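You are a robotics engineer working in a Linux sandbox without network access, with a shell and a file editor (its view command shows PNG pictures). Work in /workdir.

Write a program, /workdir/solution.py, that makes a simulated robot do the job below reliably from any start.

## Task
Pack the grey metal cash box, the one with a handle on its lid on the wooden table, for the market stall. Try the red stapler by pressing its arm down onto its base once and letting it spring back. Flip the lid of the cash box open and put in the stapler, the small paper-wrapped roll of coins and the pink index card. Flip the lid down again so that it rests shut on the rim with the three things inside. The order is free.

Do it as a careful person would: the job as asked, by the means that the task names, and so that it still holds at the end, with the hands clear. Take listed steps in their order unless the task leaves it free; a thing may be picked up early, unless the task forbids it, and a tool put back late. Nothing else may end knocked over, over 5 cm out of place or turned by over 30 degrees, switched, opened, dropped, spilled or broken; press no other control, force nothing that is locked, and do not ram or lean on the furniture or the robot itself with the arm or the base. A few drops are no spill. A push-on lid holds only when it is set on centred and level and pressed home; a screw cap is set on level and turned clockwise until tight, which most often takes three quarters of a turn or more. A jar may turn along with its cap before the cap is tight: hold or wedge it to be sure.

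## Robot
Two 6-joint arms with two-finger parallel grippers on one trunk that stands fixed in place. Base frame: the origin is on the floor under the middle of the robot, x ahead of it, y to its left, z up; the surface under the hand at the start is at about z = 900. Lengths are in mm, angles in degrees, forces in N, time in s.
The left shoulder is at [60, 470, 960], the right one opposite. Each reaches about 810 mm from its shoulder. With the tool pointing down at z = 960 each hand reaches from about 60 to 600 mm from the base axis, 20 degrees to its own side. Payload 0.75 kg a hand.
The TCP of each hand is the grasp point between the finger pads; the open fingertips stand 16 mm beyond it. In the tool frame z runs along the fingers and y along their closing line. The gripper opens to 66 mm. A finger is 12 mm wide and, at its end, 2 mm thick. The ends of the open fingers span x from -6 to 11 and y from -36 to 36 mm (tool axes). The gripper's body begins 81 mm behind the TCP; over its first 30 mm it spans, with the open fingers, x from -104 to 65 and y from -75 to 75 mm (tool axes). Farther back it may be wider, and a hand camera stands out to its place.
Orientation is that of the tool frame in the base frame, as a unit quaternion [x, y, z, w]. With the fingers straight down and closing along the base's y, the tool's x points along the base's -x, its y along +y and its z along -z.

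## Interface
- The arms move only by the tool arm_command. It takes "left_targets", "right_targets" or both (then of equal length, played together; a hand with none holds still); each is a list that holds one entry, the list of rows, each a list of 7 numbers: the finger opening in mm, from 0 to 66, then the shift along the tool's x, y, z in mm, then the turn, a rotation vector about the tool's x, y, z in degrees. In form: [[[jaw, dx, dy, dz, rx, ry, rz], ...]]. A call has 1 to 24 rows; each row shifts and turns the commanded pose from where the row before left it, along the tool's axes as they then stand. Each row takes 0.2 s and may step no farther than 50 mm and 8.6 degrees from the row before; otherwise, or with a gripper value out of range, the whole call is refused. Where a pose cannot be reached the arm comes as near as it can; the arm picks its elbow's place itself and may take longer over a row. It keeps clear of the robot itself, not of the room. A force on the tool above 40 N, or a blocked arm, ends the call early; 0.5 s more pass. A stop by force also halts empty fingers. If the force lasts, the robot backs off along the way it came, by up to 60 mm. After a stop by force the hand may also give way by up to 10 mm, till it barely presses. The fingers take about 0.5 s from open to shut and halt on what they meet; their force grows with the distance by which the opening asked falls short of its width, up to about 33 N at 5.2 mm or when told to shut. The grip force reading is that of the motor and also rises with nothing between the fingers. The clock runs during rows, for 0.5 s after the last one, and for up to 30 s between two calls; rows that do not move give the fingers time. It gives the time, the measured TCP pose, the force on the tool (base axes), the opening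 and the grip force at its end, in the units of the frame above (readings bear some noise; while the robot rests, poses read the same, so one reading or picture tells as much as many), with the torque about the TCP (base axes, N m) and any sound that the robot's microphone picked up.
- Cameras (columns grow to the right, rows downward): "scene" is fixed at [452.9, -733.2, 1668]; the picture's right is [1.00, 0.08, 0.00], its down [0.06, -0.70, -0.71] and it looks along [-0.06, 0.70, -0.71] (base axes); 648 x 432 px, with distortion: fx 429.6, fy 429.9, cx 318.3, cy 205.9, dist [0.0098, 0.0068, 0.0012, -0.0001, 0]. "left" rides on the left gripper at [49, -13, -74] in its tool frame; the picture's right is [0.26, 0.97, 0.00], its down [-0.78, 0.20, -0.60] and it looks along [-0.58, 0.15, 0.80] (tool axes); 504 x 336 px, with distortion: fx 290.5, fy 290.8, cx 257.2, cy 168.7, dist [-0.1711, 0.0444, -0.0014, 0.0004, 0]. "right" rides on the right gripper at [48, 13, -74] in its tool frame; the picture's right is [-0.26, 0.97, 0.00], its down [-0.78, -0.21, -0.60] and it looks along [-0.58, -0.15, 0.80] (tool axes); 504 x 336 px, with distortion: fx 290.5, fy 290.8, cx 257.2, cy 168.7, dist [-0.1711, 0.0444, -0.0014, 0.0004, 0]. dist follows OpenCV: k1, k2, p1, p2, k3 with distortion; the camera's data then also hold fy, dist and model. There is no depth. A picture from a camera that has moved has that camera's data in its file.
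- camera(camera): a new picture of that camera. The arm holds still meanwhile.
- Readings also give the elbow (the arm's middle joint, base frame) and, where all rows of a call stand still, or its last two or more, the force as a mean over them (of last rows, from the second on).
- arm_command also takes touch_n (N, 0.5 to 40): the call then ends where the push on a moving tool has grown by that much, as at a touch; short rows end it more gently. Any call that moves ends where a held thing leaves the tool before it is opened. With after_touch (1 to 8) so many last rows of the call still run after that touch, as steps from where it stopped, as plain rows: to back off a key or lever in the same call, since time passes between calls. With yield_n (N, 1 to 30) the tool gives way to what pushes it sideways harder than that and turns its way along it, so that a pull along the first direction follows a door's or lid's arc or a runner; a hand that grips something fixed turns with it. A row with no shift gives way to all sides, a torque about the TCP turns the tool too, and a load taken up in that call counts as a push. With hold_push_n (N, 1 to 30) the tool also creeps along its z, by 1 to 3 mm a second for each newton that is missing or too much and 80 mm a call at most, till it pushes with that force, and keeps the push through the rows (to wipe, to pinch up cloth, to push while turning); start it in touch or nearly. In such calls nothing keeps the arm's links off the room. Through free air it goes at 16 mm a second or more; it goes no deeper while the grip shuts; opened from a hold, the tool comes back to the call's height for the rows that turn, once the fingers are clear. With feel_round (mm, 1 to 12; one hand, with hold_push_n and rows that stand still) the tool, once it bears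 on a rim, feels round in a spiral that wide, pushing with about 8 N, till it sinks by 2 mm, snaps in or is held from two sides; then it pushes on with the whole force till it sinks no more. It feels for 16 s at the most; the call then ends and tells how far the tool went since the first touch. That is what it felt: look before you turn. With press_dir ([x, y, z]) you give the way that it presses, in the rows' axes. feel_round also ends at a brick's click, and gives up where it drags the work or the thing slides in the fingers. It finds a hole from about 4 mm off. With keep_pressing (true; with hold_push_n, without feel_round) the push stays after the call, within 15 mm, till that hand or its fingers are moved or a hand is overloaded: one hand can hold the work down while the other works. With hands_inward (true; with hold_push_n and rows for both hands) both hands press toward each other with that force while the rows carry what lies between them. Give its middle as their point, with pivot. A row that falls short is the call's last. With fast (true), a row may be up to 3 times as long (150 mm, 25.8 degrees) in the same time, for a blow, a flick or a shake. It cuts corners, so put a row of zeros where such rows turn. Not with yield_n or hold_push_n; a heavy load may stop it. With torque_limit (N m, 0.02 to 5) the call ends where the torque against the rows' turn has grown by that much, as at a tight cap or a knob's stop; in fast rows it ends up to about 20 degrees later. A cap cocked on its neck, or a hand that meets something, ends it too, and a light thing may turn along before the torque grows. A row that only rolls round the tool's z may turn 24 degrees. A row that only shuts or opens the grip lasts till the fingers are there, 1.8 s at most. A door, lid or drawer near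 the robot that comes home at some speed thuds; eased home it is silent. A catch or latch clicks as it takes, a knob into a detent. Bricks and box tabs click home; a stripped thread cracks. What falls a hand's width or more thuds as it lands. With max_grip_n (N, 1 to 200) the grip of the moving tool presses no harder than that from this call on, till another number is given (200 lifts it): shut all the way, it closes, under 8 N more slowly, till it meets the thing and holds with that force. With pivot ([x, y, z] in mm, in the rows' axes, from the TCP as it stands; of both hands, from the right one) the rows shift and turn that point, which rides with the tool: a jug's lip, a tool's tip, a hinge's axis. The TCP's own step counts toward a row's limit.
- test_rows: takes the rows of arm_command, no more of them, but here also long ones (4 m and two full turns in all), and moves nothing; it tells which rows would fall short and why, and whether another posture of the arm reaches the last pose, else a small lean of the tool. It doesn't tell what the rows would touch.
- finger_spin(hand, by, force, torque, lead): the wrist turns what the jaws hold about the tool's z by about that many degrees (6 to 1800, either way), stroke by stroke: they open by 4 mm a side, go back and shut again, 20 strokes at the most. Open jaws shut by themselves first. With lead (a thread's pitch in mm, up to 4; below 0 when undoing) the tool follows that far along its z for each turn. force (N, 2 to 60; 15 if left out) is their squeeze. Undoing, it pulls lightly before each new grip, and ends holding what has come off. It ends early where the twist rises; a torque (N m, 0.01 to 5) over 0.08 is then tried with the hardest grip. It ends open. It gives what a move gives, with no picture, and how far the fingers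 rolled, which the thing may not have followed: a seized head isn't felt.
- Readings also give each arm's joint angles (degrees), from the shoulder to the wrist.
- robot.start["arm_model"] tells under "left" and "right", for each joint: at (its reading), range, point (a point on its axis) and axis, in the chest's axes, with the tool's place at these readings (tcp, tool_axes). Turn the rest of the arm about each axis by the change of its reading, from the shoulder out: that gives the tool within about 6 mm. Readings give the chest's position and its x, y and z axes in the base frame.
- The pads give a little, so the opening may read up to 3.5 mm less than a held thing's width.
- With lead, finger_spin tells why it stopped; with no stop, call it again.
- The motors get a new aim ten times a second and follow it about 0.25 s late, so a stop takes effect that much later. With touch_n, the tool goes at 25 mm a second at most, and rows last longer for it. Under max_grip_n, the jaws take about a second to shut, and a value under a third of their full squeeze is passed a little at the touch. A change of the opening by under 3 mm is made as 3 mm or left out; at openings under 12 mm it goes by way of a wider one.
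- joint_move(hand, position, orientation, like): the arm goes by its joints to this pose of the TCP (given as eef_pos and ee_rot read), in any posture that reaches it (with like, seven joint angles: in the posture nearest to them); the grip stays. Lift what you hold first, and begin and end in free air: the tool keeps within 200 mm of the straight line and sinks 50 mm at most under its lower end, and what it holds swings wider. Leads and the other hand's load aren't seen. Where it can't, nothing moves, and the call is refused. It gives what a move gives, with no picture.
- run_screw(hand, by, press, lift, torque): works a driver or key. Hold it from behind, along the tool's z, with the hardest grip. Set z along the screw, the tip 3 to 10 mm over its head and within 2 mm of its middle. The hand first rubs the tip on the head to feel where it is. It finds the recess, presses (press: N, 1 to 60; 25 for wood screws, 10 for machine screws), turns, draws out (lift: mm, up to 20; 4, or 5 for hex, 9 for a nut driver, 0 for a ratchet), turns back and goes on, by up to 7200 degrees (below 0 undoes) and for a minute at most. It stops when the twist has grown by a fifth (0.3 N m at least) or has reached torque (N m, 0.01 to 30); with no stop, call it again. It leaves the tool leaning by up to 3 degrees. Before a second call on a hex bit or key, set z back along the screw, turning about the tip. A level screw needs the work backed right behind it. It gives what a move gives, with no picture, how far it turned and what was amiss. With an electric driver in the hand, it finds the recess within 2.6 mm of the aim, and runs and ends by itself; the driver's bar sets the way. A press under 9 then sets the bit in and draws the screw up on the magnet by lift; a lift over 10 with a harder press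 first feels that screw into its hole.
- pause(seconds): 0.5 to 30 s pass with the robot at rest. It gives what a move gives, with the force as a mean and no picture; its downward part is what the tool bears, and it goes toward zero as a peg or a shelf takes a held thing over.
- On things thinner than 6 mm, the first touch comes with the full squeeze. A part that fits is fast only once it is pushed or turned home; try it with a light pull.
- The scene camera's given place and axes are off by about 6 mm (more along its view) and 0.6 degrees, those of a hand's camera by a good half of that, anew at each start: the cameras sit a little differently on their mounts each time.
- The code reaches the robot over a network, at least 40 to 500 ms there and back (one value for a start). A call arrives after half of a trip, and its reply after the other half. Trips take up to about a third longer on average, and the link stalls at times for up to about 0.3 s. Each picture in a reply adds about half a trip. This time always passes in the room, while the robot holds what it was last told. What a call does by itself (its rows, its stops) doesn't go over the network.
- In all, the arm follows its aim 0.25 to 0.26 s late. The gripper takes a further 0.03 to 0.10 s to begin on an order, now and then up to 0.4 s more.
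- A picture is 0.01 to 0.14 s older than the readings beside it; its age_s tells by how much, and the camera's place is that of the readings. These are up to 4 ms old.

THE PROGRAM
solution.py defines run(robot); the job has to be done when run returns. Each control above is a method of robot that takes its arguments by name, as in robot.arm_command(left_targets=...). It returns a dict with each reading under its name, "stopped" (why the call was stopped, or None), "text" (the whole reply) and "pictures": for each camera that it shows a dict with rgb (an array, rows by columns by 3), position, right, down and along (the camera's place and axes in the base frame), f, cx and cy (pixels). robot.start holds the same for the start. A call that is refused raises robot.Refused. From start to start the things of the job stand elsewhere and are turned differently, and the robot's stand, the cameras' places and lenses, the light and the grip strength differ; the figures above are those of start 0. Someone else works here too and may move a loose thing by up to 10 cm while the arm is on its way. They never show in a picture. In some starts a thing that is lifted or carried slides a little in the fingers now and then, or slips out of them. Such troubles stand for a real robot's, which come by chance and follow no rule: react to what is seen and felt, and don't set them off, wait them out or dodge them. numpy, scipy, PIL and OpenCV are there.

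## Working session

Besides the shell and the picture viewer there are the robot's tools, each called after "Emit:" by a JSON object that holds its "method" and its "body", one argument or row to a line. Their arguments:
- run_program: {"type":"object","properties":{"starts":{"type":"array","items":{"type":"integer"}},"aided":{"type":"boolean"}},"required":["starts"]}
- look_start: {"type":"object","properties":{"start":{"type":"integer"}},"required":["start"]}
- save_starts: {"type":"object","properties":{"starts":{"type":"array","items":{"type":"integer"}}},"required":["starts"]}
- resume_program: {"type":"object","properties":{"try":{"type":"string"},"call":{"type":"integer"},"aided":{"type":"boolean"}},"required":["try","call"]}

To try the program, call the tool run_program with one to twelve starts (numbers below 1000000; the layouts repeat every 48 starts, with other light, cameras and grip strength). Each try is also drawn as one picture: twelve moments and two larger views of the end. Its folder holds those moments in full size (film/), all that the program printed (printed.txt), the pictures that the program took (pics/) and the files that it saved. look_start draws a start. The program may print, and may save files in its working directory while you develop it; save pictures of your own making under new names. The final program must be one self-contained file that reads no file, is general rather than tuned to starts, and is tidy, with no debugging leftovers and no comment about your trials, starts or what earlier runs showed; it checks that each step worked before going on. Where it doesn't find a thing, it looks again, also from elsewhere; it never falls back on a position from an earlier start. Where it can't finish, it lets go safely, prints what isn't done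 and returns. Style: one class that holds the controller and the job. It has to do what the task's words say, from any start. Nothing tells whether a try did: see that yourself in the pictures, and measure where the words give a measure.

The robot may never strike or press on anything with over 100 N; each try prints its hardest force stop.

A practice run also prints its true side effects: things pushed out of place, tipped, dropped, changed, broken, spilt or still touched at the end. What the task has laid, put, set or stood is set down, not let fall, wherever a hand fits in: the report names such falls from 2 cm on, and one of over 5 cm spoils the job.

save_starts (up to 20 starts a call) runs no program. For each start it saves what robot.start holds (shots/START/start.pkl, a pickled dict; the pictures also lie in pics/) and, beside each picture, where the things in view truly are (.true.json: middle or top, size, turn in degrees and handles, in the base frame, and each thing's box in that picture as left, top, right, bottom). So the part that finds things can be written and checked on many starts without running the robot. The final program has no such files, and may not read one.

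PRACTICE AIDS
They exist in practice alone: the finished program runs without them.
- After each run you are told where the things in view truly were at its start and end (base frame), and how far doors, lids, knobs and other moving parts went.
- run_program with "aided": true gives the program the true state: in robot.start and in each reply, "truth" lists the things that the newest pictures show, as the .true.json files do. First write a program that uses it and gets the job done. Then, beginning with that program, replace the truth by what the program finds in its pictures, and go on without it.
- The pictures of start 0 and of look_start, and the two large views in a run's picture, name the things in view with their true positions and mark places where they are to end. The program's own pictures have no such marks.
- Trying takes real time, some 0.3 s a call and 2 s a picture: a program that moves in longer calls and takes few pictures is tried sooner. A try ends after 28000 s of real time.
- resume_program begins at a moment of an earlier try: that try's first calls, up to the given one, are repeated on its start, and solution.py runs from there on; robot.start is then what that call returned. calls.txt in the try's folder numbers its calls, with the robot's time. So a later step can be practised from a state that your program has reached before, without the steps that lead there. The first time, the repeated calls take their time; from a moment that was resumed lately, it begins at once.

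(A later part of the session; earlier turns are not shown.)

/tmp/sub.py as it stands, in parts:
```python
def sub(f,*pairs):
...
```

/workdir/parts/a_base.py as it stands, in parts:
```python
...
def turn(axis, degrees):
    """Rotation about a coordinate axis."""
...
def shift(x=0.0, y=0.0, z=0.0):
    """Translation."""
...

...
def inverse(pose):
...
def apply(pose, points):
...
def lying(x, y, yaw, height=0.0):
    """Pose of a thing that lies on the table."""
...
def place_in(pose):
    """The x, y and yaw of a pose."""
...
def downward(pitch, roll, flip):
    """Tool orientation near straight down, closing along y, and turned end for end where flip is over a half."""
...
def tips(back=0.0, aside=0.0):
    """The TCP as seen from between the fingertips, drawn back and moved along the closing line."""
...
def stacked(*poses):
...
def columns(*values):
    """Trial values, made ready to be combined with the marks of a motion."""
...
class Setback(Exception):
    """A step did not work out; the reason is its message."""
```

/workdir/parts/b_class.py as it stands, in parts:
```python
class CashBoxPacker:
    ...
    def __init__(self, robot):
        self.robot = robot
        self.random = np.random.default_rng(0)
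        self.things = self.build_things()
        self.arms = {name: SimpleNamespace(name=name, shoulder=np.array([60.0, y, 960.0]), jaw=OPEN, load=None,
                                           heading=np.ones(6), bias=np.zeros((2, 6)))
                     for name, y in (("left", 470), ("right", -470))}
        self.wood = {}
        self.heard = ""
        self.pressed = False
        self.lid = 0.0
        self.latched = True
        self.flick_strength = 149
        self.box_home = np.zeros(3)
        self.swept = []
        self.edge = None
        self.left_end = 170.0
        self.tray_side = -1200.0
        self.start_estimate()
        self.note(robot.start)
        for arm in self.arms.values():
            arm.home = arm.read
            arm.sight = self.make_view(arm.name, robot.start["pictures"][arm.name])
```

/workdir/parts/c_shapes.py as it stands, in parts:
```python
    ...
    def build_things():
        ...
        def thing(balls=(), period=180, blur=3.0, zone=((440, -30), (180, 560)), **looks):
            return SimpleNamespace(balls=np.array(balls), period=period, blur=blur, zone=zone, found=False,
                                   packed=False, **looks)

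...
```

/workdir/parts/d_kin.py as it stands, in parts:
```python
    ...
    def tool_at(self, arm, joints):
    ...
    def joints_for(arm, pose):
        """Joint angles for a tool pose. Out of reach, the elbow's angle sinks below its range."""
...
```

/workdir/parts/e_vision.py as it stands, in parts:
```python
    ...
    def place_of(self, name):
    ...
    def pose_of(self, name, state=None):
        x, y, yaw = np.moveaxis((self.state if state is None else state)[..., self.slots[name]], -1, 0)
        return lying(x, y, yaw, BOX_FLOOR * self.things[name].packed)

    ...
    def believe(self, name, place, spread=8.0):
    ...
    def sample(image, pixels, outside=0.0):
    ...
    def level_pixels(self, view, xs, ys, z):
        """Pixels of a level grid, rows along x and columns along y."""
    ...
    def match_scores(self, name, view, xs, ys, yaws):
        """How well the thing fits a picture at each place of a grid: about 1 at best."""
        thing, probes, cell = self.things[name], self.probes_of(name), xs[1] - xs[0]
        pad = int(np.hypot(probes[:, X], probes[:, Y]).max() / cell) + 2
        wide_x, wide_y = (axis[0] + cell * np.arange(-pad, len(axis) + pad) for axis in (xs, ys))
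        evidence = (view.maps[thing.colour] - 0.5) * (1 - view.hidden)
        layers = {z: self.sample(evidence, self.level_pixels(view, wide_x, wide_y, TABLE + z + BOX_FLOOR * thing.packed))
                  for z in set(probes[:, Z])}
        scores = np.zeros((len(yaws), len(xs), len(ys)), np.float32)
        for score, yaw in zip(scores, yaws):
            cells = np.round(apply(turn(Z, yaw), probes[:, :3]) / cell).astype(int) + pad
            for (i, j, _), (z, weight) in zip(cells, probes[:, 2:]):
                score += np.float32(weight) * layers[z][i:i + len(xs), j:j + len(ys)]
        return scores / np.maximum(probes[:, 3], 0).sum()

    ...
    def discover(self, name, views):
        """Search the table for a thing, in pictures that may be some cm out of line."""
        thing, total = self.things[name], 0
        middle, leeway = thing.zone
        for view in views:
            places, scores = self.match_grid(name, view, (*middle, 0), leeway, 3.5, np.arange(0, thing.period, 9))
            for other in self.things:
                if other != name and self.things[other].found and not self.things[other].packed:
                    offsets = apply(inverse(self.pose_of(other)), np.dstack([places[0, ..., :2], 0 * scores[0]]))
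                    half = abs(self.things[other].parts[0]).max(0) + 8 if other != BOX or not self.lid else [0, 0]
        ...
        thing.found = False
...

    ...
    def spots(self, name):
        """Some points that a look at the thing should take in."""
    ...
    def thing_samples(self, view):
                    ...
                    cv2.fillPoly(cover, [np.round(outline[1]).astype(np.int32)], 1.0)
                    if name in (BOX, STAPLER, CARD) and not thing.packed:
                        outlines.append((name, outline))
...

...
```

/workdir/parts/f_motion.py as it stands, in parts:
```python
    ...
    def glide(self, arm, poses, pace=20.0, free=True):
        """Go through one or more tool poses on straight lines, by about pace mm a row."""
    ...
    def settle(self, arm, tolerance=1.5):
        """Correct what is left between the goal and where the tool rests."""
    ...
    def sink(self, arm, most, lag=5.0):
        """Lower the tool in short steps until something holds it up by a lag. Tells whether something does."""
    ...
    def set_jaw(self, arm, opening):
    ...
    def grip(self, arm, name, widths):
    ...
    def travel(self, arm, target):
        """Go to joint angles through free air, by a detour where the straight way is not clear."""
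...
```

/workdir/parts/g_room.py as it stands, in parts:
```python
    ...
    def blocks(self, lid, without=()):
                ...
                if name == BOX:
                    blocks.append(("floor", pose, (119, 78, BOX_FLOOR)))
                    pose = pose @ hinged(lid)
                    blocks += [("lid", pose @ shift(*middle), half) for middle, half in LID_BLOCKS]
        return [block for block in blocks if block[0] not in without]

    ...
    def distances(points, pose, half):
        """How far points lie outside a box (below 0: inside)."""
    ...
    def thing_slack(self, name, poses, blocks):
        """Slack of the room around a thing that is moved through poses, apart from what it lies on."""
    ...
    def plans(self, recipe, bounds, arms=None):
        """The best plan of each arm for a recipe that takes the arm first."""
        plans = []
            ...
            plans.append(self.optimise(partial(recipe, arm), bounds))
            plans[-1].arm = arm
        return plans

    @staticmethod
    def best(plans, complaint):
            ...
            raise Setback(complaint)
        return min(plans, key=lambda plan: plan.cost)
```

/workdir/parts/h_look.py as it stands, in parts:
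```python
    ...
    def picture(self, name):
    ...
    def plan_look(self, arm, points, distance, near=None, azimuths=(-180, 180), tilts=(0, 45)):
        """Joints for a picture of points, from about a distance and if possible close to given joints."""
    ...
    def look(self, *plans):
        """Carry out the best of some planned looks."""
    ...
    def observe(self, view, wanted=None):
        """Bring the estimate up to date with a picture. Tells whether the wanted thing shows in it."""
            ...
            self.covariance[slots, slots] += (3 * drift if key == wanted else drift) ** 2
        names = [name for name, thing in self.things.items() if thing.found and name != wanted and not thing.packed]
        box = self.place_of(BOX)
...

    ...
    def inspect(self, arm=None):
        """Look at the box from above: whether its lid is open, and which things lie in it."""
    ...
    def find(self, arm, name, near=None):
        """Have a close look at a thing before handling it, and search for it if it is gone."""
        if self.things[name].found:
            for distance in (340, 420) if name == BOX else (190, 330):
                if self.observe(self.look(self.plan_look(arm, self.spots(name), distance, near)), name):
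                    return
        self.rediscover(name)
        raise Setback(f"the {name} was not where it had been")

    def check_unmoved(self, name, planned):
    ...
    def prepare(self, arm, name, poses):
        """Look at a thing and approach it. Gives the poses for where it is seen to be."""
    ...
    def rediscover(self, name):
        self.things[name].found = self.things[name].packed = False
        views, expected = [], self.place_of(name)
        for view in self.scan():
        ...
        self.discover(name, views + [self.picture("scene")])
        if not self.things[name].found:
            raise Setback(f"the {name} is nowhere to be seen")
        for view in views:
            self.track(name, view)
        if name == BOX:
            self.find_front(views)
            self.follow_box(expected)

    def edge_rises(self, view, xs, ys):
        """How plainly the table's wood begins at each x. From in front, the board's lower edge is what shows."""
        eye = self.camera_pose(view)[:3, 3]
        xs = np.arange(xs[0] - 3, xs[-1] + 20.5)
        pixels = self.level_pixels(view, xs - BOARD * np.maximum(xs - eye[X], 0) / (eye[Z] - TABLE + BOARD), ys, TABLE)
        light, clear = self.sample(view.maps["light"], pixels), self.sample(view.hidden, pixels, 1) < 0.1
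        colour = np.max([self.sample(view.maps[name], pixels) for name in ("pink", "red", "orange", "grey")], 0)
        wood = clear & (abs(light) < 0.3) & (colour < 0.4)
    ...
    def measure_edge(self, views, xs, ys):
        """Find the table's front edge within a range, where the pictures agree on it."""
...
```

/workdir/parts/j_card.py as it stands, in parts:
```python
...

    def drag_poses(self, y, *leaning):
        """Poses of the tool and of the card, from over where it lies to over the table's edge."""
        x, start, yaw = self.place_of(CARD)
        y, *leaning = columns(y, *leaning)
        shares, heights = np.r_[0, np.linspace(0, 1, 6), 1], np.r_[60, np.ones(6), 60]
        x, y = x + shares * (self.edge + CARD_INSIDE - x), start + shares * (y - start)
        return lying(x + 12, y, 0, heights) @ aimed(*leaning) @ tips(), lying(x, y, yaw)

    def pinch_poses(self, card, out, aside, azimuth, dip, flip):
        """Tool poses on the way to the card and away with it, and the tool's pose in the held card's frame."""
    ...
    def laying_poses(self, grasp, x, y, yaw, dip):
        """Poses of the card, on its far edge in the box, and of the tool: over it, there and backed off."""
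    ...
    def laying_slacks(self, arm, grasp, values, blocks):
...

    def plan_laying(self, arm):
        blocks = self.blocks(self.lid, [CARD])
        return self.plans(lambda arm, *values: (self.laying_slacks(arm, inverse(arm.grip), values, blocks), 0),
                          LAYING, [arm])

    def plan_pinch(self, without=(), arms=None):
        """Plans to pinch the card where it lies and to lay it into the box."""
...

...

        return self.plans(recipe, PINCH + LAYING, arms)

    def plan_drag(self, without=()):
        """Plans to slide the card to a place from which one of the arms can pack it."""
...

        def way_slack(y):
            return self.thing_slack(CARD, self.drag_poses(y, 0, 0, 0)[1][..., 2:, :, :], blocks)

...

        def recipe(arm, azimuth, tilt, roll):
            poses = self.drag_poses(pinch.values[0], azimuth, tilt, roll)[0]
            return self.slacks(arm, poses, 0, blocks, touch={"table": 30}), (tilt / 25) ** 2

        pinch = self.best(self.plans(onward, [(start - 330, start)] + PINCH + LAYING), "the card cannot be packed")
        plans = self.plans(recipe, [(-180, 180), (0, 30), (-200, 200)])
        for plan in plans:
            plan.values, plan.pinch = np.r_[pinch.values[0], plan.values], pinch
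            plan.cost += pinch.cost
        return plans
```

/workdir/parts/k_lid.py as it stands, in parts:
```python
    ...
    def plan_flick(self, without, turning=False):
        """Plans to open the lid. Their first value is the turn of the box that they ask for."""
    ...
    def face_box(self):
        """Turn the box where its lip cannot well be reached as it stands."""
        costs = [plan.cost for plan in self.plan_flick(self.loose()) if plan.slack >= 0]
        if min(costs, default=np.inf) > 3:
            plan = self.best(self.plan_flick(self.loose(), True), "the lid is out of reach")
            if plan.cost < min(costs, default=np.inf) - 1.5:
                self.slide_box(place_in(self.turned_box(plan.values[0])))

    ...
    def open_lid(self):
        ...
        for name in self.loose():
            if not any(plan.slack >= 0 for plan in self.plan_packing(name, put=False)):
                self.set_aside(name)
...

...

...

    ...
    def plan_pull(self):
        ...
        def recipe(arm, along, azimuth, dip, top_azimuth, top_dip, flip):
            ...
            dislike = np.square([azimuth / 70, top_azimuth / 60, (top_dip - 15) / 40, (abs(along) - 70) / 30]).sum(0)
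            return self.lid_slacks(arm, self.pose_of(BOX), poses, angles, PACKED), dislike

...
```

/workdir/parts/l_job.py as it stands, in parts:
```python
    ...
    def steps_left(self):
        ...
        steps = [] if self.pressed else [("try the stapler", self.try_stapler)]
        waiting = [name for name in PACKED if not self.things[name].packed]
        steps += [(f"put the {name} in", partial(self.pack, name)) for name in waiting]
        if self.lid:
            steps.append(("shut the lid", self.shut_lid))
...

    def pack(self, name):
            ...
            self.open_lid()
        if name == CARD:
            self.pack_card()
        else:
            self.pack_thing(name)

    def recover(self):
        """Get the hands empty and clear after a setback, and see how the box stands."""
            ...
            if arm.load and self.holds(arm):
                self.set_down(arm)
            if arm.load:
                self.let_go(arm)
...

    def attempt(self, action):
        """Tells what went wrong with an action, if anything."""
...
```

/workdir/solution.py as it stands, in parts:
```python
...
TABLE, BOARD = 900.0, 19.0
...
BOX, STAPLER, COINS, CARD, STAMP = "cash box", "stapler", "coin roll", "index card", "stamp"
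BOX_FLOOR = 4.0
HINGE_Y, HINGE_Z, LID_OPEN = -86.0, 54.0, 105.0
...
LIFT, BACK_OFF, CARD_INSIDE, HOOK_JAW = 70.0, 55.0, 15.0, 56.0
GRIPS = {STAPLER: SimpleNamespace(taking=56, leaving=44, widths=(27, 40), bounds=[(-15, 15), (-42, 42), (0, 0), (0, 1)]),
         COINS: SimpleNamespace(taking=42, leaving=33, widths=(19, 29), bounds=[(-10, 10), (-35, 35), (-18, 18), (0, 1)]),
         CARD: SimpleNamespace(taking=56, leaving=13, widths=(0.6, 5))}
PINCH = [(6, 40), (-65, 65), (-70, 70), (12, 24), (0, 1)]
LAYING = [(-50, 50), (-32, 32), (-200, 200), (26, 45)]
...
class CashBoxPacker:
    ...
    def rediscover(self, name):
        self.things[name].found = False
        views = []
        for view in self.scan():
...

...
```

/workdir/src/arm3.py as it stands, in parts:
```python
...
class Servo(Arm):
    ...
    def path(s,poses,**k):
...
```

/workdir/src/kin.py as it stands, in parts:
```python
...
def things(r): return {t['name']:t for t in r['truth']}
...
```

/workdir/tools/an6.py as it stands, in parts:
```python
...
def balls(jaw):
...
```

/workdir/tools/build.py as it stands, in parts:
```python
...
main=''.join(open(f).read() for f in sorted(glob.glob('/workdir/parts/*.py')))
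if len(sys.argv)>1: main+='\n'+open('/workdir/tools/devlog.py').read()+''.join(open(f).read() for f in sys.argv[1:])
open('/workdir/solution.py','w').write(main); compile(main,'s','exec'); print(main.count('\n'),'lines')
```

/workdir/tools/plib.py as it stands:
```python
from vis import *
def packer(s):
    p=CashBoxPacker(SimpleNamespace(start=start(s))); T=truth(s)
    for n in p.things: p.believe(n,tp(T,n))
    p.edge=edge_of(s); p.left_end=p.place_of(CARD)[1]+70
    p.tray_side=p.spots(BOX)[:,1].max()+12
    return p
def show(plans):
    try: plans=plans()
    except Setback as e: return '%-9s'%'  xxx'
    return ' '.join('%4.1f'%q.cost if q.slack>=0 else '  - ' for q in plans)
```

```bash
cd /workdir; cat exp/e8.py | head -220; cat tools/truth.py
```

```text
def run(robot):
    watchdog(2000)
    log=[]; L=('cash box lid','cash box'); K='coin roll'; C='index card'; S='stapler'
    try:
        A=Servo(robot,'right',log,CAL3['right']); B=Servo(robot,'left',log,CAL3['left'])
        for pos,al in (([470,-200,1130],[.4,.5,-1]),([430,-80,1080],[1,0,-.5]),([520,-150,1150],[.1,.2,-1])):
            A.swing(*camview('right',pos,al,up=(-1,-.5,1)if al[2]<-.9 else (0,0,1))); A.cam()
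        A.cam('scene')
        # coin
        R=aim(0,25); g=np.array([449,-129,912.5])-R[:,2]*11; R=R@rz(np.pi/2)
        A.swing(g-R[:,2]*70,R,jaw=34); A.to(g-R[:,2]*20); A.settle(); A.to(g,step=8); A.say('at coin',K); A.grip(0); A.say('grip',K)
        A.by([-10,0,80]); A.say('lift',K); R2=aim(10,25,90); A.to([560,-150,1010],R2); A.to([560,-150,935]); A.say('in',K)
        for i in range(4): A.by([0,0,-4],learn=False); A.say('down',K)
        A.grip(36); A.say('open',K); A.by([-20,0,100]); A.say('out',K); A.swing([300,-400,1160],mat([0,1,0,0])); A.state(K,C)
        # card
        T=things(A.r); c=np.array(T[C]['centre'],float); R=frame([0,0,-1],rz(np.radians(118))[:,0])
        B.swing(c+[20,10,120],R,jaw=44); B.to(c+[20,10,25]); B.settle(); B.by([0,0,-14],learn=False,step=4); B.say('press')
        B.to([382,200,911],frame([0,0,-1],rz(np.radians(100))[:,0]),learn=False,step=8); B.say('drag',C); B.by([0,0,120]); B.say('up',C)
        T=things(B.r); c=np.array(T[C]['centre'],float); a=rz(np.radians(T[C]['yaw']))[:,0]; tip=c-a*(63.5-20); R=aim(-5,70,90); print(tip)
        sg=np.sign(R[2,1]); g=tip-16*R[:,2]+sg*R[:,1]*8
        B.swing(g+[-40,0,120],aim(-5,50,90),jaw=30); B.to(g-R[:,2]*45,R); B.settle(); B.say('pre',C); B.cam(); B.cam('scene')
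        B.to(g,step=8); B.say('at',C); B.grip(0); B.say('pinch',C); B.cam(); B.cam('scene')
        B.by([-10,0,30],step=8); B.say('lift',C); B.by([0,0,110]); B.say('lift',C); T=B.state(C); p,R=B.true(); o=R.T@(np.array(T[C]['centre'])-p); print('in hand',o); B.cam()
        R2=aim(-62,55,90); B.to(np.array([567,-70,1040])-R2@o,R2); B.say('over',C); B.cam('scene')
        for z in (975,955,947,941,936):
            B.to(np.array([567,-70,z])-R2@o); B.say('lower',C)
        B.cam('scene'); B.grip(12); B.say('open',C); B.by(-R2[:,2]*12); B.say('back',C); B.by(-R2[:,2]*25); B.say('back',C); B.by([0,0,120]); B.say('out',C)
        # stapler
        R=frame([.1,0,-1],rz(np.radians(-2))[:,1]); g=np.array([422,93,935.])
        B.swing(g+[0,0,110],R,jaw=56); B.cam('scene'); B.to(g+[0,0,25]); B.settle(); B.to(g); B.grip(0); B.say('grip',S,'stapler arm'); B.by([0,0,40]); B.say('lift',S,'stapler arm'); B.cam(); B.cam('scene')
        R2=rz(np.radians(-40))@R; B.to([400,40,975],R2); B.to([400,40,941]); B.say('low',S); B.by([0,0,-8],learn=False,step=4); B.say('low',S); B.grip(56); B.by([0,0,100]); B.say('left',S,'stapler arm')
        B.swing([300,470,1160],mat([0,1,0,0])); B.state(S,C,K)
        # shut
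        T=B.state(*L); piv=np.array(T['cash box lid']['pivot'],float); piv[1]-=75
        def hook(th,rad,up,el,az=10,jaw=40):
            R=aim(az,90-el,-90); tip=piv+ry(np.radians(th))@[-rad,0,up]
            s=np.sign(R[2,1]); return tip-16*R[:,2]+s*R[:,1]*jaw/2,R
        A.swing(*hook(105,150,-60,15),jaw=40); A.settle(); A.cam(); A.cam('scene'); A.to(*hook(105,150,13,15)); A.say('in',*L); A.grip(0); A.say('pinch',*L)
        for th in (98,90,80,70):
            A.to(*hook(th,171,13,max(th-90,-8),jaw=0),learn=False); A.say('pull%d'%th,*L)
        A.to(*hook(68,160,8,0,jaw=30),jaw=30,learn=False); A.say('loose',*L)
        for th,rad,up in ((55,158,0),(30,158,-3),(12,160,-3),(5,162,-3),(2.5,165,-3)):
            A.to(*hook(th,rad,up,25,jaw=50),jaw=50,learn=False); A.say('down%d'%th,*L)
        A.to(*hook(1,180,-3,25,jaw=50),learn=False,step=4); A.say('off',*L); A.by([-40,0,20]); A.say('off',*L); A.by([0,0,100]); A.cam('scene')
    finally:
        pickle.dump(log,open('log.pkl','wb'))
import json,pickle,numpy as np
def truth(s):
    T={}
    for c in ['scene','left','right']:
        for t in json.load(open(f'/workdir/shots/{s}/pics/000_{c}.true.json'))['things']:
            T.setdefault(t['name'],t)
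    return T
def start(s):
    return pickle.load(open(f'/workdir/shots/{s}/start.pkl','rb'))
if __name__=='__main__':
  for s in range(48):
    T=truth(s); d=start(s)
    f=lambda n:'%4d %4d %4d'%(*T[n]['centre'][:2],T[n]['yaw']) if n in T else 'None'
    sc=T.get('postal scale',{}).get('centre')
    print('%2d'%s,'box',f('cash box'),'|stap',f('stapler'),'|coin',f('coin roll'),'|card',f('index card'),'|stamp',f('rubber stamp'),'|scale',sc and sc[:2], 'cam',d['pictures']['scene']['position'].round().astype(int), T['cash box']['size'], T['cash box']['foot_top_z'][0])
```

View /workdir/start0/pics/000_scene.png

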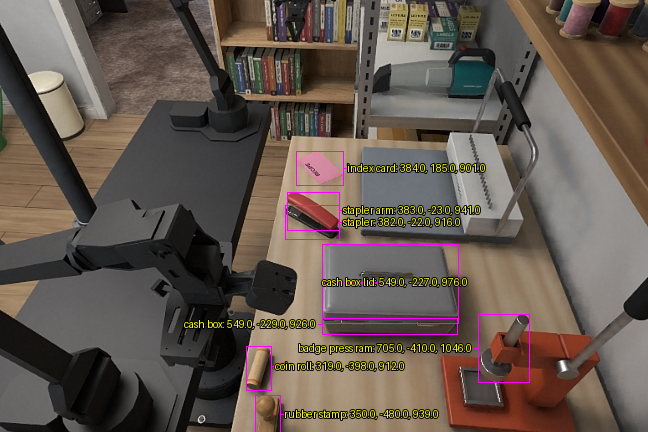

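```bash
cd /workdir && python3 tools/truth.py | cut -c1-110; cat tools/t_fl.py | head -40; cat tools/t_top.py
```

```text
 0 box  549 -229 -177 |stap  382  -22  -33 |coin  319 -398  -97 |card  384  185  127 |stamp  350 -480   90 |sc
 1 box  492  -13  172 |stap  350  147  163 |coin  417 -268  -51 |card  331  347  110 |stamp  350 -281   90 |sc
 2 box  534   53    3 |stap  435  232   -9 |coin  361    6   94 |card  442  423   43 |stamp  400 -217   90 |sc
 3 box  560  -80  -90 |stap  421   94   -3 |coin  449 -129  -90 |card  460  256   44 |stamp  400 -330   90 |sc
 4 box  591 -108 -162 |stap  412  144  143 |coin  365 -274  110 |card  352  322   11 |stamp  350 -380   90 |sc
 5 box  636 -202  -87 |stap  485   57  -95 |coin  410 -199  -99 |card  422  261   91 |stamp  450 -382   90 |sc
 6 box  561  -69   -4 |stap  398  117  156 |coin  387 -292  -80 |card  402  276 -113 |stamp  400 -380   90 |sc
 7 box  620 -119   -3 |stap  422  -54   89 |coin  384 -240  168 |card  395  235  -39 |stamp  400 -430   90 |sc
 8 box  553 -199   82 |stap  387   21 -119 |coin  392 -288  108 |card  400  140    0 |stamp  400 -430   90 |sc
 9 box  594 -108  170 |stap  367   33  -87 |coin  347 -165  142 |card  392  183   -6 |stamp  350 -380   90 |sc
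10 box  569 -138    5 |stap  340  -29  -45 |coin  399 -308   81 |card  375  219   46 |stamp  350 -380   90 |sc
11 box  547 -167  -86 |stap  395  -26   96 |coin  354 -207  -99 |card  409  217  117 |stamp  400 -430   90 |sc
12 box  492 -119   90 |stap  352   99  132 |coin  357 -175  151 |card  383  277 -164 |stamp  350 -380   90 |sc
13 box  522 -211   79 |stap  469   67 -116 |coin  389 -213   90 |card  398  215  147 |stamp  400 -430   90 |sc
14 box  590 -195  180 |stap  449    4 -153 |coin  465 -320   10 |card  412  176    7 |stamp  400 -430   90 |sc
15 box  499 -247  -88 |stap  409   58 -154 |coin  357 -110  -44 |card  353  213  164 |stamp  350 -384   90 |sc
16 box  573 -196 -174 |stap  331  -24  -80 |coin  331 -316   98 |card  388  156  101 |stamp  350 -478   90 |sc
17 box  459   56   14 |stap  453  243  -20 |coin  427 -137   17 |card  417  398   22 |stamp  400 -217   90 |sc
18 box  439   65   91 |stap  345  272   39 |coin  422 -157  136 |card  355  416 -171 |stamp  350 -212   90 |sc
19 box  533 -168   95 |stap  377  114  166 |coin  374 -149 -136 |card  343  278    6 |stamp  350 -380   90 |sc
20 box  503  -76  -62 |stap  386  203  -10 |coin  321 -112   48 |card  355  314  157 |stamp  350 -274   90 |sc
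21 box  556 -213 -176 |stap  389   -8   27 |coin  311 -271 -106 |card  340  125   77 |stamp  350 -481   90 |sc
22 box  607 -278  173 |stap  367 -148  -70 |coin  358 -332  -96 |card  349   98    6 |stamp  350 -576   90 |sc
23 box  603 -232  175 |stap  360 -134  -20 |coin  383 -332   73 |card  379  188  -91 |stamp  350 -480   90 |sc
24 box  490  -78   -3 |stap  434  117  138 |coin  410 -239   27 |card  437  279  164 |stamp  400 -330   90 |sc
25 box  628 -207   78 |stap  508   29   -5 |coin  466 -213   85 |card  502  160  -74 |stamp  450 -468   90 |sc
26 box  626 -173  -87 |stap  433   73  -76 |coin  479 -249   69 |card  525  286   93 |stamp  450 -380   90 |sc
27 box  577 -101  -77 |stap  403   33  -63 |coin  366 -122 -144 |card  445  198  -48 |stamp  400 -331   90 |sc
28 box  538  -70   12 |stap  470  134    0 |coin  497 -265   48 |card  462  225   10 |stamp  400 -316   90 |sc
29 box  534 -126  -90 |stap  391  168  143 |coin  354  -83   95 |card  421  334 -126 |stamp  400 -271   90 |sc
30 box  473 -134 -179 |stap  447   32   28 |coin  482 -281  157 |card  409  234  160 |stamp  400 -430   90 |sc
31 box  522 -134   91 |stap  352  -29 -128 |coin  316 -183 -151 |card  361  319 -148 |stamp  350 -380   90 |sc
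32 box  547  -50   11 |stap  363  146  -10 |coin  392 -229  111 |card  407  305  -34 |stamp  350 -330   90 |sc
33 box  593  -90   12 |stap  359    6   83 |coin  377 -124   76 |card  369  224 -117 |stamp  350 -364   90 |sc
34 box  523  -71   -4 |stap  323   39   70 |coin  321 -229 -159 |card  385  282   49 |stamp  350 -380   90 |sc
35 box  626 -189    1 |stap  438  -10  -34 |coin  431 -183   49 |card  441  111  -12 |stamp  400 -424   90 |sc
36 box  400  -36  -20 |stap  381  167  153 |coin  422 -263 -140 |card  379  309   47 |stamp  350 -273   90 |sc
37 box  545 -130   91 |stap  350   45  109 |coin  327 -241   23 |card  337  275   59 |stamp  350 -380   90 |sc
38 box  561 -111  -16 |stap  364  107  -15 |coin  324 -178    6 |card  376  238  133 |stamp  350 -386   90 |sc
39 box  519   54 -171 |stap  485  223    1 |coin  494 -145 -127 |card  445  318  -27 |stamp  450 -235   90 |sc
40 box  505  -60  -90 |stap  374  111  -87 |coin  358  -24    2 |card  416  378  125 |stamp  350 -270   90 |sc
41 box  527  -86   92 |stap  396  196   -7 |coin  334  -13   47 |card  356  324 -121 |stamp  350 -272   90 |sc
42 box  471   20  175 |stap  358  213  -14 |coin  388 -133  147 |card  411  386  -19 |stamp  350 -280   90 |sc
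43 box  527 -130  -94 |stap  358   64  100 |coin  328 -144  -51 |card  355  237  -39 |stamp  350 -377   90 |sc
44 box  642 -208  -95 |stap  491  132  -51 |coin  484 -138   84 |card  508  272   88 |stamp  450 -382   90 |sc
45 box  615 -111   18 |stap  363   39  135 |coin  332 -297 -140 |card  407  243   20 |stamp  350 -377   90 |sc
46 box  560   -4 -157 |stap  420  172    0 |coin  370 -171  -71 |card  418  277 -127 |stamp  350 -278   90 |sc
47 box  602 -211  174 |stap  330  -49   79 |coin  372 -366  -36 |card  356  181  149 |stamp  350 -480   90 |sc
from plib import *
J=66.
LIFT_MARKS=np.array([(15,165,-3),(24,158,-3),(42,158,-3),(60,158,-3),(78,158,-3),(94,158,-3)])
def flick(p,z,az,dip,roll,flip):
    y,h=np.array([(100,0),(83,0),(81,149)]).T
    z,az,dip,roll,flip=columns(z,az,dip,roll,flip)
    along=-24*np.clip(az/35,-1,1)
    P=p.pose_of(BOX)@shift(along,y+5*abs(np.sin(np.radians(az))),z+h)@sidelong(az-90,dip,flip)@turn(Z,roll)@tips(0,(2*np.round(flip)-1)*J/2)
    return P
def carry(p,az,dip,roll,flip,az2,dip2,share):
    az,dip,roll,flip,az2,dip2,share=columns(az,dip,roll,flip,az2,dip2,share)
    a,r,h=LIFT_MARKS.T; t=np.clip((a-15)/60,0,1); along=-24*np.clip(az/35,-1,1)
    P=p.pose_of(BOX)@hinged(a)@shift(along,HINGE_Y+r,HINGE_Z+h)@turn(X,-a+share*(a-15))@sidelong(az+t*(az2-az)-90,dip+t*(dip2-dip),flip)@turn(Z,roll*(1-t))@tips(0,(2*np.round(flip)-1)*J/2)
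    return np.concatenate([P,P[...,-1:,:,:]@shift(z=-BACK_OFF)],-3)
def plan(p,W):
    blocks=p.blocks(0,['lid',*W])
    def recipe(arm,z,az,dip,roll,flip,az2,dip2,share):
        F=flick(p,z,az,dip,roll,flip); C=carry(p,az,dip,roll,flip,az2,dip2,share)
        s=p.slacks(arm,F,J,blocks,touch={BOX:50,'table':40})
        s+=p.lid_slacks(arm,C,np.r_[LIFT_MARKS[:,0].clip(0,90),LID_OPEN],J,W,50)
        balls=p.hand_balls(J); c=apply(inverse(p.pose_of(BOX))@F[:,1],balls[:,:3])
        s.append((np.maximum(p.distances(c,shift(z=64),(125,84,12))-balls[:,3],p.distances(c,shift(z=64),(125,84,12))*0-9).min(-1))/4+0.5)
        s.append((p.distances(c,shift(z=70),(112,71,11.5))-balls[:,3]).min(-1)/4)
        return s,(az/45)**2+((dip-15)/20)**2+(az2/120)**2+(roll/30)**2+((z-10)/20)**2
    return p.plans(recipe,[(10,27),(-68,68),(14,30),(-25,25),(0,1),(-85,85),(5,35),(0,1)])
if __name__=='__main__':
  for s in range(int(sys.argv[1]),48,2):
    p=packer(s); b=p.place_of(BOX); out='%2d %4d %4d %4d'%(s,b[0],b[1],wrapped(b[2]+90)); front=wrapped(b[2]+90)
    for t in ((0,) if abs(front)>45 else (0,-25,-45,-65)):
        p.believe(BOX,b+[0,0,t]); W=(STAPLER,COINS)
        qs=[q for q in plan(p,W) if q.slack>=0]
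        if qs:
            q=min(qs,key=lambda q:q.cost); v=q.values; out+=' |%d %s %.1f z%d az%d dip%d r%d az%d sh%.1f'%(t,q.arm.name[0],q.cost,v[0],v[1],v[2],v[3],v[5],v[7])
            if t==0: out+=' with:'+show(lambda:plan(p,()))
        else: out+=' |%d -'%t
    print(out,flush=True)
from plib import *
ims=[]
for s in map(int,sys.argv[1:]):
    p=packer(s); v=p.make_view('scene',start(s)['pictures']['scene'])
    xs=np.arange(900,260,-1.5); ys=np.arange(460,-510,-1.5)
    im=p.sample(v.rgb,p.level_pixels(v,xs,ys,TABLE+22))[...,::-1].clip(0,255).astype(np.uint8).copy()
    px=lambda P:np.round(np.c_[(460-P[:,1])/1.5,(900-P[:,0])/1.5]).astype(np.int32)
    for t,c in((0,(0,255,0)),):
        cv2.polylines(im,[px(apply(p.pose_of(BOX)@turn(Z,t),rounded_outline(125,84,0)))],True,c,1)
    cv2.putText(im,str(s),(5,25),0,0.9,(0,255,255),2); ims.append(im)
mm(ims,cols=4,scale=0.6)
```

```bash
cd /workdir && cp -r parts /tmp/parts_v2 && cat tools/sub.py && cat > /tmp/ed1.py <<'EOF'
import sys; sys.path.insert(0,'/workdir/tools')
from sub import sub
sub('b_class.py','''        self.pressed = False
''','''        self.pressed = False
        self.packed = {}
''')
sub('c_shapes.py','''            return SimpleNamespace(balls=np.array(balls), period=period, blur=blur, zone=zone, found=False,
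                                   packed=False, **looks)''','''            return SimpleNamespace(balls=np.array(balls), period=period, blur=blur, zone=zone, found=False, **looks)''')
sub('e_vision.py','''        x, y, yaw = np.moveaxis((self.state if state is None else state)[..., self.slots[name]], -1, 0)
        return lying(x, y, yaw, BOX_FLOOR * self.things[name].packed)''','''        return lying(*np.moveaxis((self.state if state is None else state)[..., self.slots[name]], -1, 0))''',
'''        layers = {z: self.sample(evidence, self.level_pixels(view, wide_x, wide_y, TABLE + z + BOX_FLOOR * thing.packed))
                  for z in set(probes[:, Z])}''','''        layers = {z: self.sample(evidence, self.level_pixels(view, wide_x, wide_y, TABLE + z))
                  for z in set(probes[:, Z])}''',
'''self.things[other].found and not self.things[other].packed:''','''self.things[other].found:''',
'''if name in (BOX, STAPLER, CARD) and not thing.packed:''','''if name in (BOX, STAPLER, CARD):''')
sub('h_look.py',''' and name != wanted and not thing.packed]''',''' and name != wanted]''',
'''        self.things[name].found = self.things[name].packed = False
''','''        self.things[name].found = False
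''')
sub('g_room.py','''                    blocks.append(("floor", pose, (119, 78, BOX_FLOOR)))
''','''                    blocks.append(("floor", pose, (119, 78, BOX_FLOOR)))
                    blocks += [(other, pose @ inside @ shift(*middle), half)
                               for other, inside in self.packed.items() for middle, half in self.things[other].blocks]
''','''        """The best plan of each arm for a recipe that takes the arm first."""''','''        """The best plan of each arm that has one, for a recipe that takes the arm first."""''',
'''            plans[-1].arm = arm
        return plans
''','''            plans[-1].arm = arm
        return [plan for plan in plans if plan.slack >= 0]
''','''        return min(plans, key=lambda plan: plan.cost)
''','''        return min(plans, key=lambda plan: plan.cost)

    @staticmethod
    def least_cost(plans):
        return min((plan.cost for plan in plans), default=np.inf)
''')
sub('k_lid.py','''        costs = [plan.cost for plan in self.plan_flick(self.loose()) if plan.slack >= 0]
        if min(costs, default=np.inf) > 3:
            plan = self.best(self.plan_flick(self.loose(), True), "the lid is out of reach")
            if plan.cost < min(costs, default=np.inf) - 1.5:
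''','''        cost = self.least_cost(self.plan_flick(self.loose()))
        if cost > 3:
            plan = self.best(self.plan_flick(self.loose(), True), "the lid is out of reach")
            if plan.cost < cost - 1.5:
''','''            if not any(plan.slack >= 0 for plan in self.plan_packing(name, put=False)):''','''            if not self.plan_packing(name, put=False):''',
'''poses, angles, PACKED), dislike''','''poses, angles, ()), dislike''')
sub('l_job.py','''        waiting = [name for name in PACKED if not self.things[name].packed]
        steps += [(f"put the {name} in", partial(self.pack, name)) for name in waiting]
''','''        steps += [(f"put the {name} in", partial(self.pack, name)) for name in PACKED if name not in self.packed]
''','''        if name == CARD:
            self.pack_card()
        else:
            self.pack_thing(name)
''','''        if not self.things[name].found:
            self.rediscover(name)
        if not self.lies_in_box(name):
            self.pack_card() if name == CARD else self.pack_thing(name)
        if not self.observe(self.inspect(), name):
            self.rediscover(name)
        if not self.lies_in_box(name):
            raise Setback(f"the {name} does not lie in the box")
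        self.packed[name] = shift(z=BOX_FLOOR) @ inverse(self.pose_of(BOX)) @ self.pose_of(name)
        self.things[name].found = False

    def lies_in_box(self, name):
        middle = (inverse(self.pose_of(BOX)) @ self.pose_of(name))[:2, 3]
        return (abs(middle) < [112, 71]).all()
''','''                self.set_down(arm)
''','''                self.attempt(partial(self.put, arm, arm.taken))
''')
EOF
python3 /tmp/ed1.py && cat > parts/i_things.py <<'EOF'

    # ------------------------------------------------------ stapler and coins

    def press_poses(self, *leaning):
        """Tool poses well over the stapler's nose, just over it, and with its arm down."""
        return self.pose_of(STAPLER) @ shift([52, 52, 54], 0, [90, 62, 38]) @ downward(*columns(*leaning)) @ tips()

    def plan_press(self, without):
        blocks = self.blocks(self.lid, [STAPLER, *without])

        def recipe(arm, pitch, roll, flip):
            slacks = self.slacks(arm, self.press_poses(pitch, roll, flip), 14, blocks)
            return slacks, (pitch / 30) ** 2 + (roll / 25) ** 2

        return self.plans(recipe, [(-28, 28), (-24, 24), (0, 1)])

    def try_stapler(self):
        """Press the stapler's arm down step by step, till it is low and goes no further, and let it spring back."""
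        if not self.things[STAPLER].found:
            self.rediscover(STAPLER)
        if not self.plan_press(self.loose()):
            self.set_aside(STAPLER)
        plan = self.clear_way(self.plan_press, "the stapler cannot be pressed")
        arm = plan.arm
        over, on, down = self.prepare(arm, STAPLER, partial(self.press_poses, *plan.values))
        self.set_jaw(arm, 14)
        self.glide(arm, on, 10)
        self.settle(arm)
        left = np.inf
        for depth in (8, 16, 22, 28, 34, 40, 46, 52, 58, 64):
            stopped = self.attempt(partial(self.glide, arm, shift(z=-depth) @ on, free=False))
            left, before = min(left, (self.tool(arm) - down)[Z, 3]), left
            if stopped or left < -8 or left < 6 and before - left < 0.8:
                break
        self.pressed = -8 < left < 6 or "thud" in self.heard
        self.glide(arm, over, 10, False)
        if not self.pressed:
            raise Setback("the stapler's arm did not go down onto its base")

    @staticmethod
    def grasp(name, along, pitch, roll, flip):
        """The tool's pose in the frame of the stapler or the coin roll."""
        height, depth = (43, 21) if name == STAPLER else (12.5, 8 - abs(roll) / 6)
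        return shift(along, 0, height) @ downward(pitch, roll, flip) @ tips(-depth)

    @staticmethod
    def awkwardness(along, pitch, roll, _):
        return (along / 20) ** 2 + (pitch / 55) ** 2 + (roll / 35) ** 2

    def handling_slacks(self, arm, name, pose, grasp, blocks, taking):
        """Slacks of taking a thing up from a pose, or of setting it down there."""
        tool = pose @ grasp
        poses = stacked(shift(z=LIFT) @ tool, shift(z=LIFT / 2) @ tool, tool, tool @ shift(z=-25),
                        tool @ shift(z=-BACK_OFF))
        jaw = GRIPS[name].taking if taking else GRIPS[name].leaving
        slacks = self.slacks(arm, poses, jaw, blocks, touch=dict.fromkeys(("table", "floor", CARD), 22))
        return slacks if taking else slacks + [self.thing_slack(name, stacked(pose, shift(z=LIFT) @ pose), blocks)]

    def in_box(self, x, y, yaw):
        return self.pose_of(BOX) @ shift(x, y, BOX_FLOOR) @ turn(Z, yaw)

    def plan_packing(self, name, take=True, put=True):
        """Plans to take the stapler or the coin roll and to put it into the open box, toward a corner."""
        blocks = self.blocks(LID_OPEN, [name])

        def recipe(arm, x, y, yaw, *values):
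            slacks, grasp = [], self.grasp(name, *values)
            if take:
                slacks += self.handling_slacks(arm, name, self.pose_of(name), grasp, blocks, True)
            if put:
                slacks += self.handling_slacks(arm, name, self.in_box(x, y, yaw), grasp, blocks, False)
            return slacks, self.awkwardness(*values) + (2 - abs(x) / 100 - abs(y) / 60) * 0.4 * put

        return self.plans(recipe, [(-95, 95), (-55, 55), (-200, 200)] + GRIPS[name].bounds)

    def plan_staging(self, name, avoid):
        """Plans to set a thing down elsewhere: clear of some balls, and where it can be packed from."""
        packing = self.best(self.plan_packing(name, take=False), f"the {name} cannot be put into the box")
        packing_grasp = self.grasp(name, *packing.values[3:])
        blocks, later = self.blocks(self.lid, [name]), self.blocks(LID_OPEN, [name])
        thing, avoid = self.things[name], avoid[avoid[:, Z] - avoid[:, 3] < TABLE + 75]

        def recipe(arm, x, y, yaw, *values):
            spot, grasp = lying(x, y, yaw), self.grasp(name, *values)
            slacks = self.handling_slacks(arm, name, self.pose_of(name), grasp, blocks, True)
            slacks += self.handling_slacks(arm, name, spot, grasp, blocks, False)
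            slacks += self.handling_slacks(packing.arm, name, spot, packing_grasp, later, True)
            centres = apply(spot, thing.balls[:, :3])
            rooms = [centres[..., X] - self.edge, self.left_end - 30 - centres[..., Y],
                     self.distances(centres, self.pose_of(BOX), (130, 95, 80))]
            rooms += [self.distances(centres * [1, 1, 0] + [0, 0, TABLE], pose, half)
                      for block, pose, half in blocks if block == CARD]
            slacks += [(room - thing.balls[:, 3]).min(-1) / 15 for room in rooms]
            room = self.distances(avoid[:, :3], spot @ shift(*thing.blocks[0][0]), thing.blocks[0][1]) - avoid[:, 3]
            return slacks + [room.min(-1, initial=30) / 15 - 0.5], self.awkwardness(*values)

        bounds = [(self.edge + 25, self.edge + 260), (-420, self.left_end), (-200, 200)]
        return self.plans(recipe, bounds + GRIPS[name].bounds)

    def take(self, arm, name, poses):
        """Take a thing up. A function gives the tool's poses: before it, close to it, at it and lifted."""
        _, close, there, lifted = self.prepare(arm, name, poses)
        self.set_jaw(arm, GRIPS[name].taking)
        self.glide(arm, close)
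        self.settle(arm)
        self.glide(arm, there, 8)
        self.grip(arm, name, GRIPS[name].widths)
        arm.load, arm.taken, self.things[name].found = name, there, False
        self.glide(arm, lifted, 12)
        if not self.holds(arm):
            raise Setback(f"the {name} has slipped from the fingers")

    def holds(self, arm):
        return arm.width >= GRIPS[arm.load].widths[0]

    def put(self, arm, tool):
        """Carry the load to a pose of the tool, lower it till it rests and let go."""
        box = self.place_of(BOX)
        self.travel(arm, self.joints_for(arm, shift(z=LIFT) @ tool))
        self.observe(self.picture(arm.name))
        self.check_unmoved(BOX, box)
        self.glide(arm, shift(z=15) @ tool, 12)
        self.settle(arm)
        self.sink(arm, 36)
        self.let_go(arm)
        self.glide(arm, self.tool(arm) @ shift(z=-BACK_OFF), 12, False)

    def let_go(self, arm):
        name, arm.load = arm.load, None
        self.believe(name, place_in(self.tool(arm) @ arm.grip), 12)
        self.set_jaw(arm, GRIPS[name].leaving)

    def move_thing(self, name, plan, spot):
        """Carry out a plan for the stapler or the coin roll. A function gives the pose for its first values."""
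        arm, grasp = plan.arm, self.grasp(name, *plan.values[3:])

        def poses():
            tool = self.pose_of(name) @ grasp
            return tool @ shift(z=-BACK_OFF), tool @ shift(z=-25), tool, shift(z=LIFT) @ tool

        arm.grip = inverse(grasp)
        self.take(arm, name, poses)
        self.put(arm, spot(*plan.values[:3]) @ grasp)

    def set_aside(self, name, avoid=np.zeros((0, 4))):
        plan = self.best(self.plan_staging(name, avoid), f"there is no other place for the {name}")
        self.move_thing(name, plan, lying)
        self.find(plan.arm, name)

    def loose(self):
        """The things that still lie on the table and may be set aside."""
        return [name for name in (COINS, STAPLER) if self.things[name].found]

    def clear_way(self, planner, complaint):
        """The best plan of a planner, which takes the things to leave out. What is much in its way is set aside."""
        plans = planner(())
        if self.least_cost(plans) > 3 and self.loose():
            free = self.best(planner(self.loose()), complaint)
            if free.cost < self.least_cost(plans) - 2:
                for name in self.loose():
                    middle, half = self.things[name].blocks[0]
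                    room = self.distances(free.swept[:, :3], self.pose_of(name) @ shift(*middle), half)
                    if (room - free.swept[:, 3]).min() < 8:
                        self.attempt(partial(self.set_aside, name, free.swept)) and self.recover()
                plans = planner(())
        return self.best(plans, complaint)

    def pack_thing(self, name):
        plans = self.plan_packing(name)
        if not plans:
            self.set_aside(name)
            plans = self.plan_packing(name)
        self.move_thing(name, self.best(plans, f"the {name} cannot be brought into the box"), self.in_box)
EOF
cat > /tmp/ed2.py <<'EOF'
import sys; sys.path.insert(0,'/workdir/tools')
from sub import sub
sub('j_card.py','''    def drag_poses(self, y, *leaning):
        """Poses of the tool and of the card, from over where it lies to over the table's edge."""
        x, start, yaw = self.place_of(CARD)
        y, *leaning = columns(y, *leaning)
        shares, heights = np.r_[0, np.linspace(0, 1, 6), 1], np.r_[60, np.ones(6), 60]
        x, y = x + shares * (self.edge + CARD_INSIDE - x), start + shares * (y - start)
''','''    def drag_poses(self, inside, y, *leaning):
        """Poses of the tool and of the card, from over where it lies to a place some way inside the table's edge."""
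        x, start, yaw = self.place_of(CARD)
        y, *leaning = columns(y, *leaning)
        shares, heights = np.r_[0, np.linspace(0, 1, 6), 1], np.r_[50, np.ones(6), 50]
        x, y = x + shares * (self.edge + inside - x), start + shares * (y - start)
''','''    def plan_laying(self, arm):
        blocks = self.blocks(self.lid, [CARD])
        return self.plans(lambda arm, *values: (self.laying_slacks(arm, inverse(arm.grip), values, blocks), 0),
                          LAYING, [arm])

''','','''    def plan_pinch(self, without=(), arms=None):''','''    def plan_pinch(self, without):''',
'''        return self.plans(recipe, PINCH + LAYING, arms)''','''        return self.plans(recipe, PINCH + LAYING)''',
'''    def plan_drag(self, without=()):''','''    def plan_drag(self, without):''',
'''self.drag_poses(y, 0, 0, 0)[1]''','''self.drag_poses(CARD_INSIDE, y, 0, 0, 0)[1]''',
'''self.drag_poses(pinch.values[0], azimuth''','''self.drag_poses(CARD_INSIDE, pinch.values[0], azimuth''',
'''        pinch = self.best(self.plans(onward, [(start - 330, start)] + PINCH + LAYING), "the card cannot be packed")
        plans = self.plans(recipe, [(-180, 180), (0, 30), (-200, 200)])
        for plan in plans:
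            plan.values, plan.pinch = np.r_[pinch.values[0], plan.values], pinch
            plan.cost += pinch.cost
        return plans''','''        pinches = self.plans(onward, [(start - 330, min(start + 60, self.left_end - 70))] + PINCH + LAYING)
        pinch = min(pinches, key=lambda plan: plan.cost, default=None)
        plans = self.plans(recipe, [(-180, 180), (0, 30), (-200, 200)]) if pinch else []
        for plan in plans:
            plan.values, plan.cost = np.r_[pinch.values[0], plan.values], plan.cost + pinch.cost
            plan.swept = np.vstack([plan.swept, pinch.swept])
        return plans

    def drag_card(self, plan, inside):
        """Slide the card with the fingertips, then see how it lies to the table's edge."""
        arm = plan.arm
        poses = self.prepare(arm, CARD, lambda: self.drag_poses(inside, *plan.values)[0])
        self.set_jaw(arm, 0)
        self.glide(arm, shift(z=12) @ poses[1])
        self.settle(arm)
        if not self.sink(arm, 33, 6):
            raise Setback("the fingers did not meet the card")
        start, card = self.tool(arm), self.pose_of(CARD)
        pressing = shift(z=(self.tool_at(arm, arm.goal) - poses[1])[Z, 3])
        try:
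            self.glide(arm, pressing @ poses[-2], 8, False)
        finally:
            self.believe(CARD, place_in(shift(*(self.tool(arm) - start)[:2, 3]) @ card), 12)
        self.glide(arm, shift(z=50) @ self.tool(arm), free=False)
        view = self.find(arm, CARD)
        self.measure_edge([view], np.round(self.edge) + np.arange(-14, 15.0), card[Y, 3] + np.arange(-260, 40, 3.0))

    def pack_card(self):
        if self.place_of(CARD)[X] > self.edge + CARD_INSIDE + 8 or not self.plan_pinch(self.loose()):
            plan = self.clear_way(self.plan_drag, "the card cannot be slid to a good place")
            self.drag_card(plan, CARD_INSIDE + 22)
            self.drag_card(plan, CARD_INSIDE)
        plan = self.clear_way(self.plan_pinch, "the card cannot be taken from where it lies")
        arm, pinch = plan.arm, partial(self.pinch_poses, self.pose_of(CARD), *plan.values[:5])
        grasp = pinch()[1]
        arm.grip = inverse(grasp)
        self.take(arm, CARD, lambda: self.pinch_poses(self.pose_of(CARD), *plan.values[:5])[0])
        self.put(arm, self.laying_poses(grasp, *plan.values[5:])[1][1])
''')
sub('j_card.py','''        arm, pinch = plan.arm, partial(self.pinch_poses, self.pose_of(CARD), *plan.values[:5])
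        grasp = pinch()[1]
''','''        arm, (_, grasp) = plan.arm, self.pinch_poses(self.pose_of(CARD), *plan.values[:5])
''')
sub('h_look.py','''        """Have a close look at a thing before handling it, and search for it if it is gone."""''','''        """Have a close look at a thing, and search for it if it is gone. Gives the picture."""''',
'''                if self.observe(self.look(self.plan_look(arm, self.spots(name), distance, near)), name):
                    return
''','''                view = self.look(self.plan_look(arm, self.spots(name), distance, near))
                if self.observe(view, name):
                    return view
''')
EOF
python3 /tmp/ed2.py && tail -c 300 parts/j_card.py | cat -A | tail -4 && python3 tools/build.py
```

```text
def sub(f,*pairs):
    s=open('/workdir/parts/'+f).read()
    for a,b in zip(pairs[::2],pairs[1::2]):
        assert s.count(a)==1,(f,a,s.count(a)); s=s.replace(a,b)
    open('/workdir/parts/'+f,'w').write(s)
        arm.grip = inverse(grasp)$
        self.take(arm, CARD, lambda: self.pinch_poses(self.pose_of(CARD), *plan.values[:5])[0])$
        self.put(arm, self.laying_poses(grasp, *plan.values[5:])[1][1])$
$
1742 lines
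```

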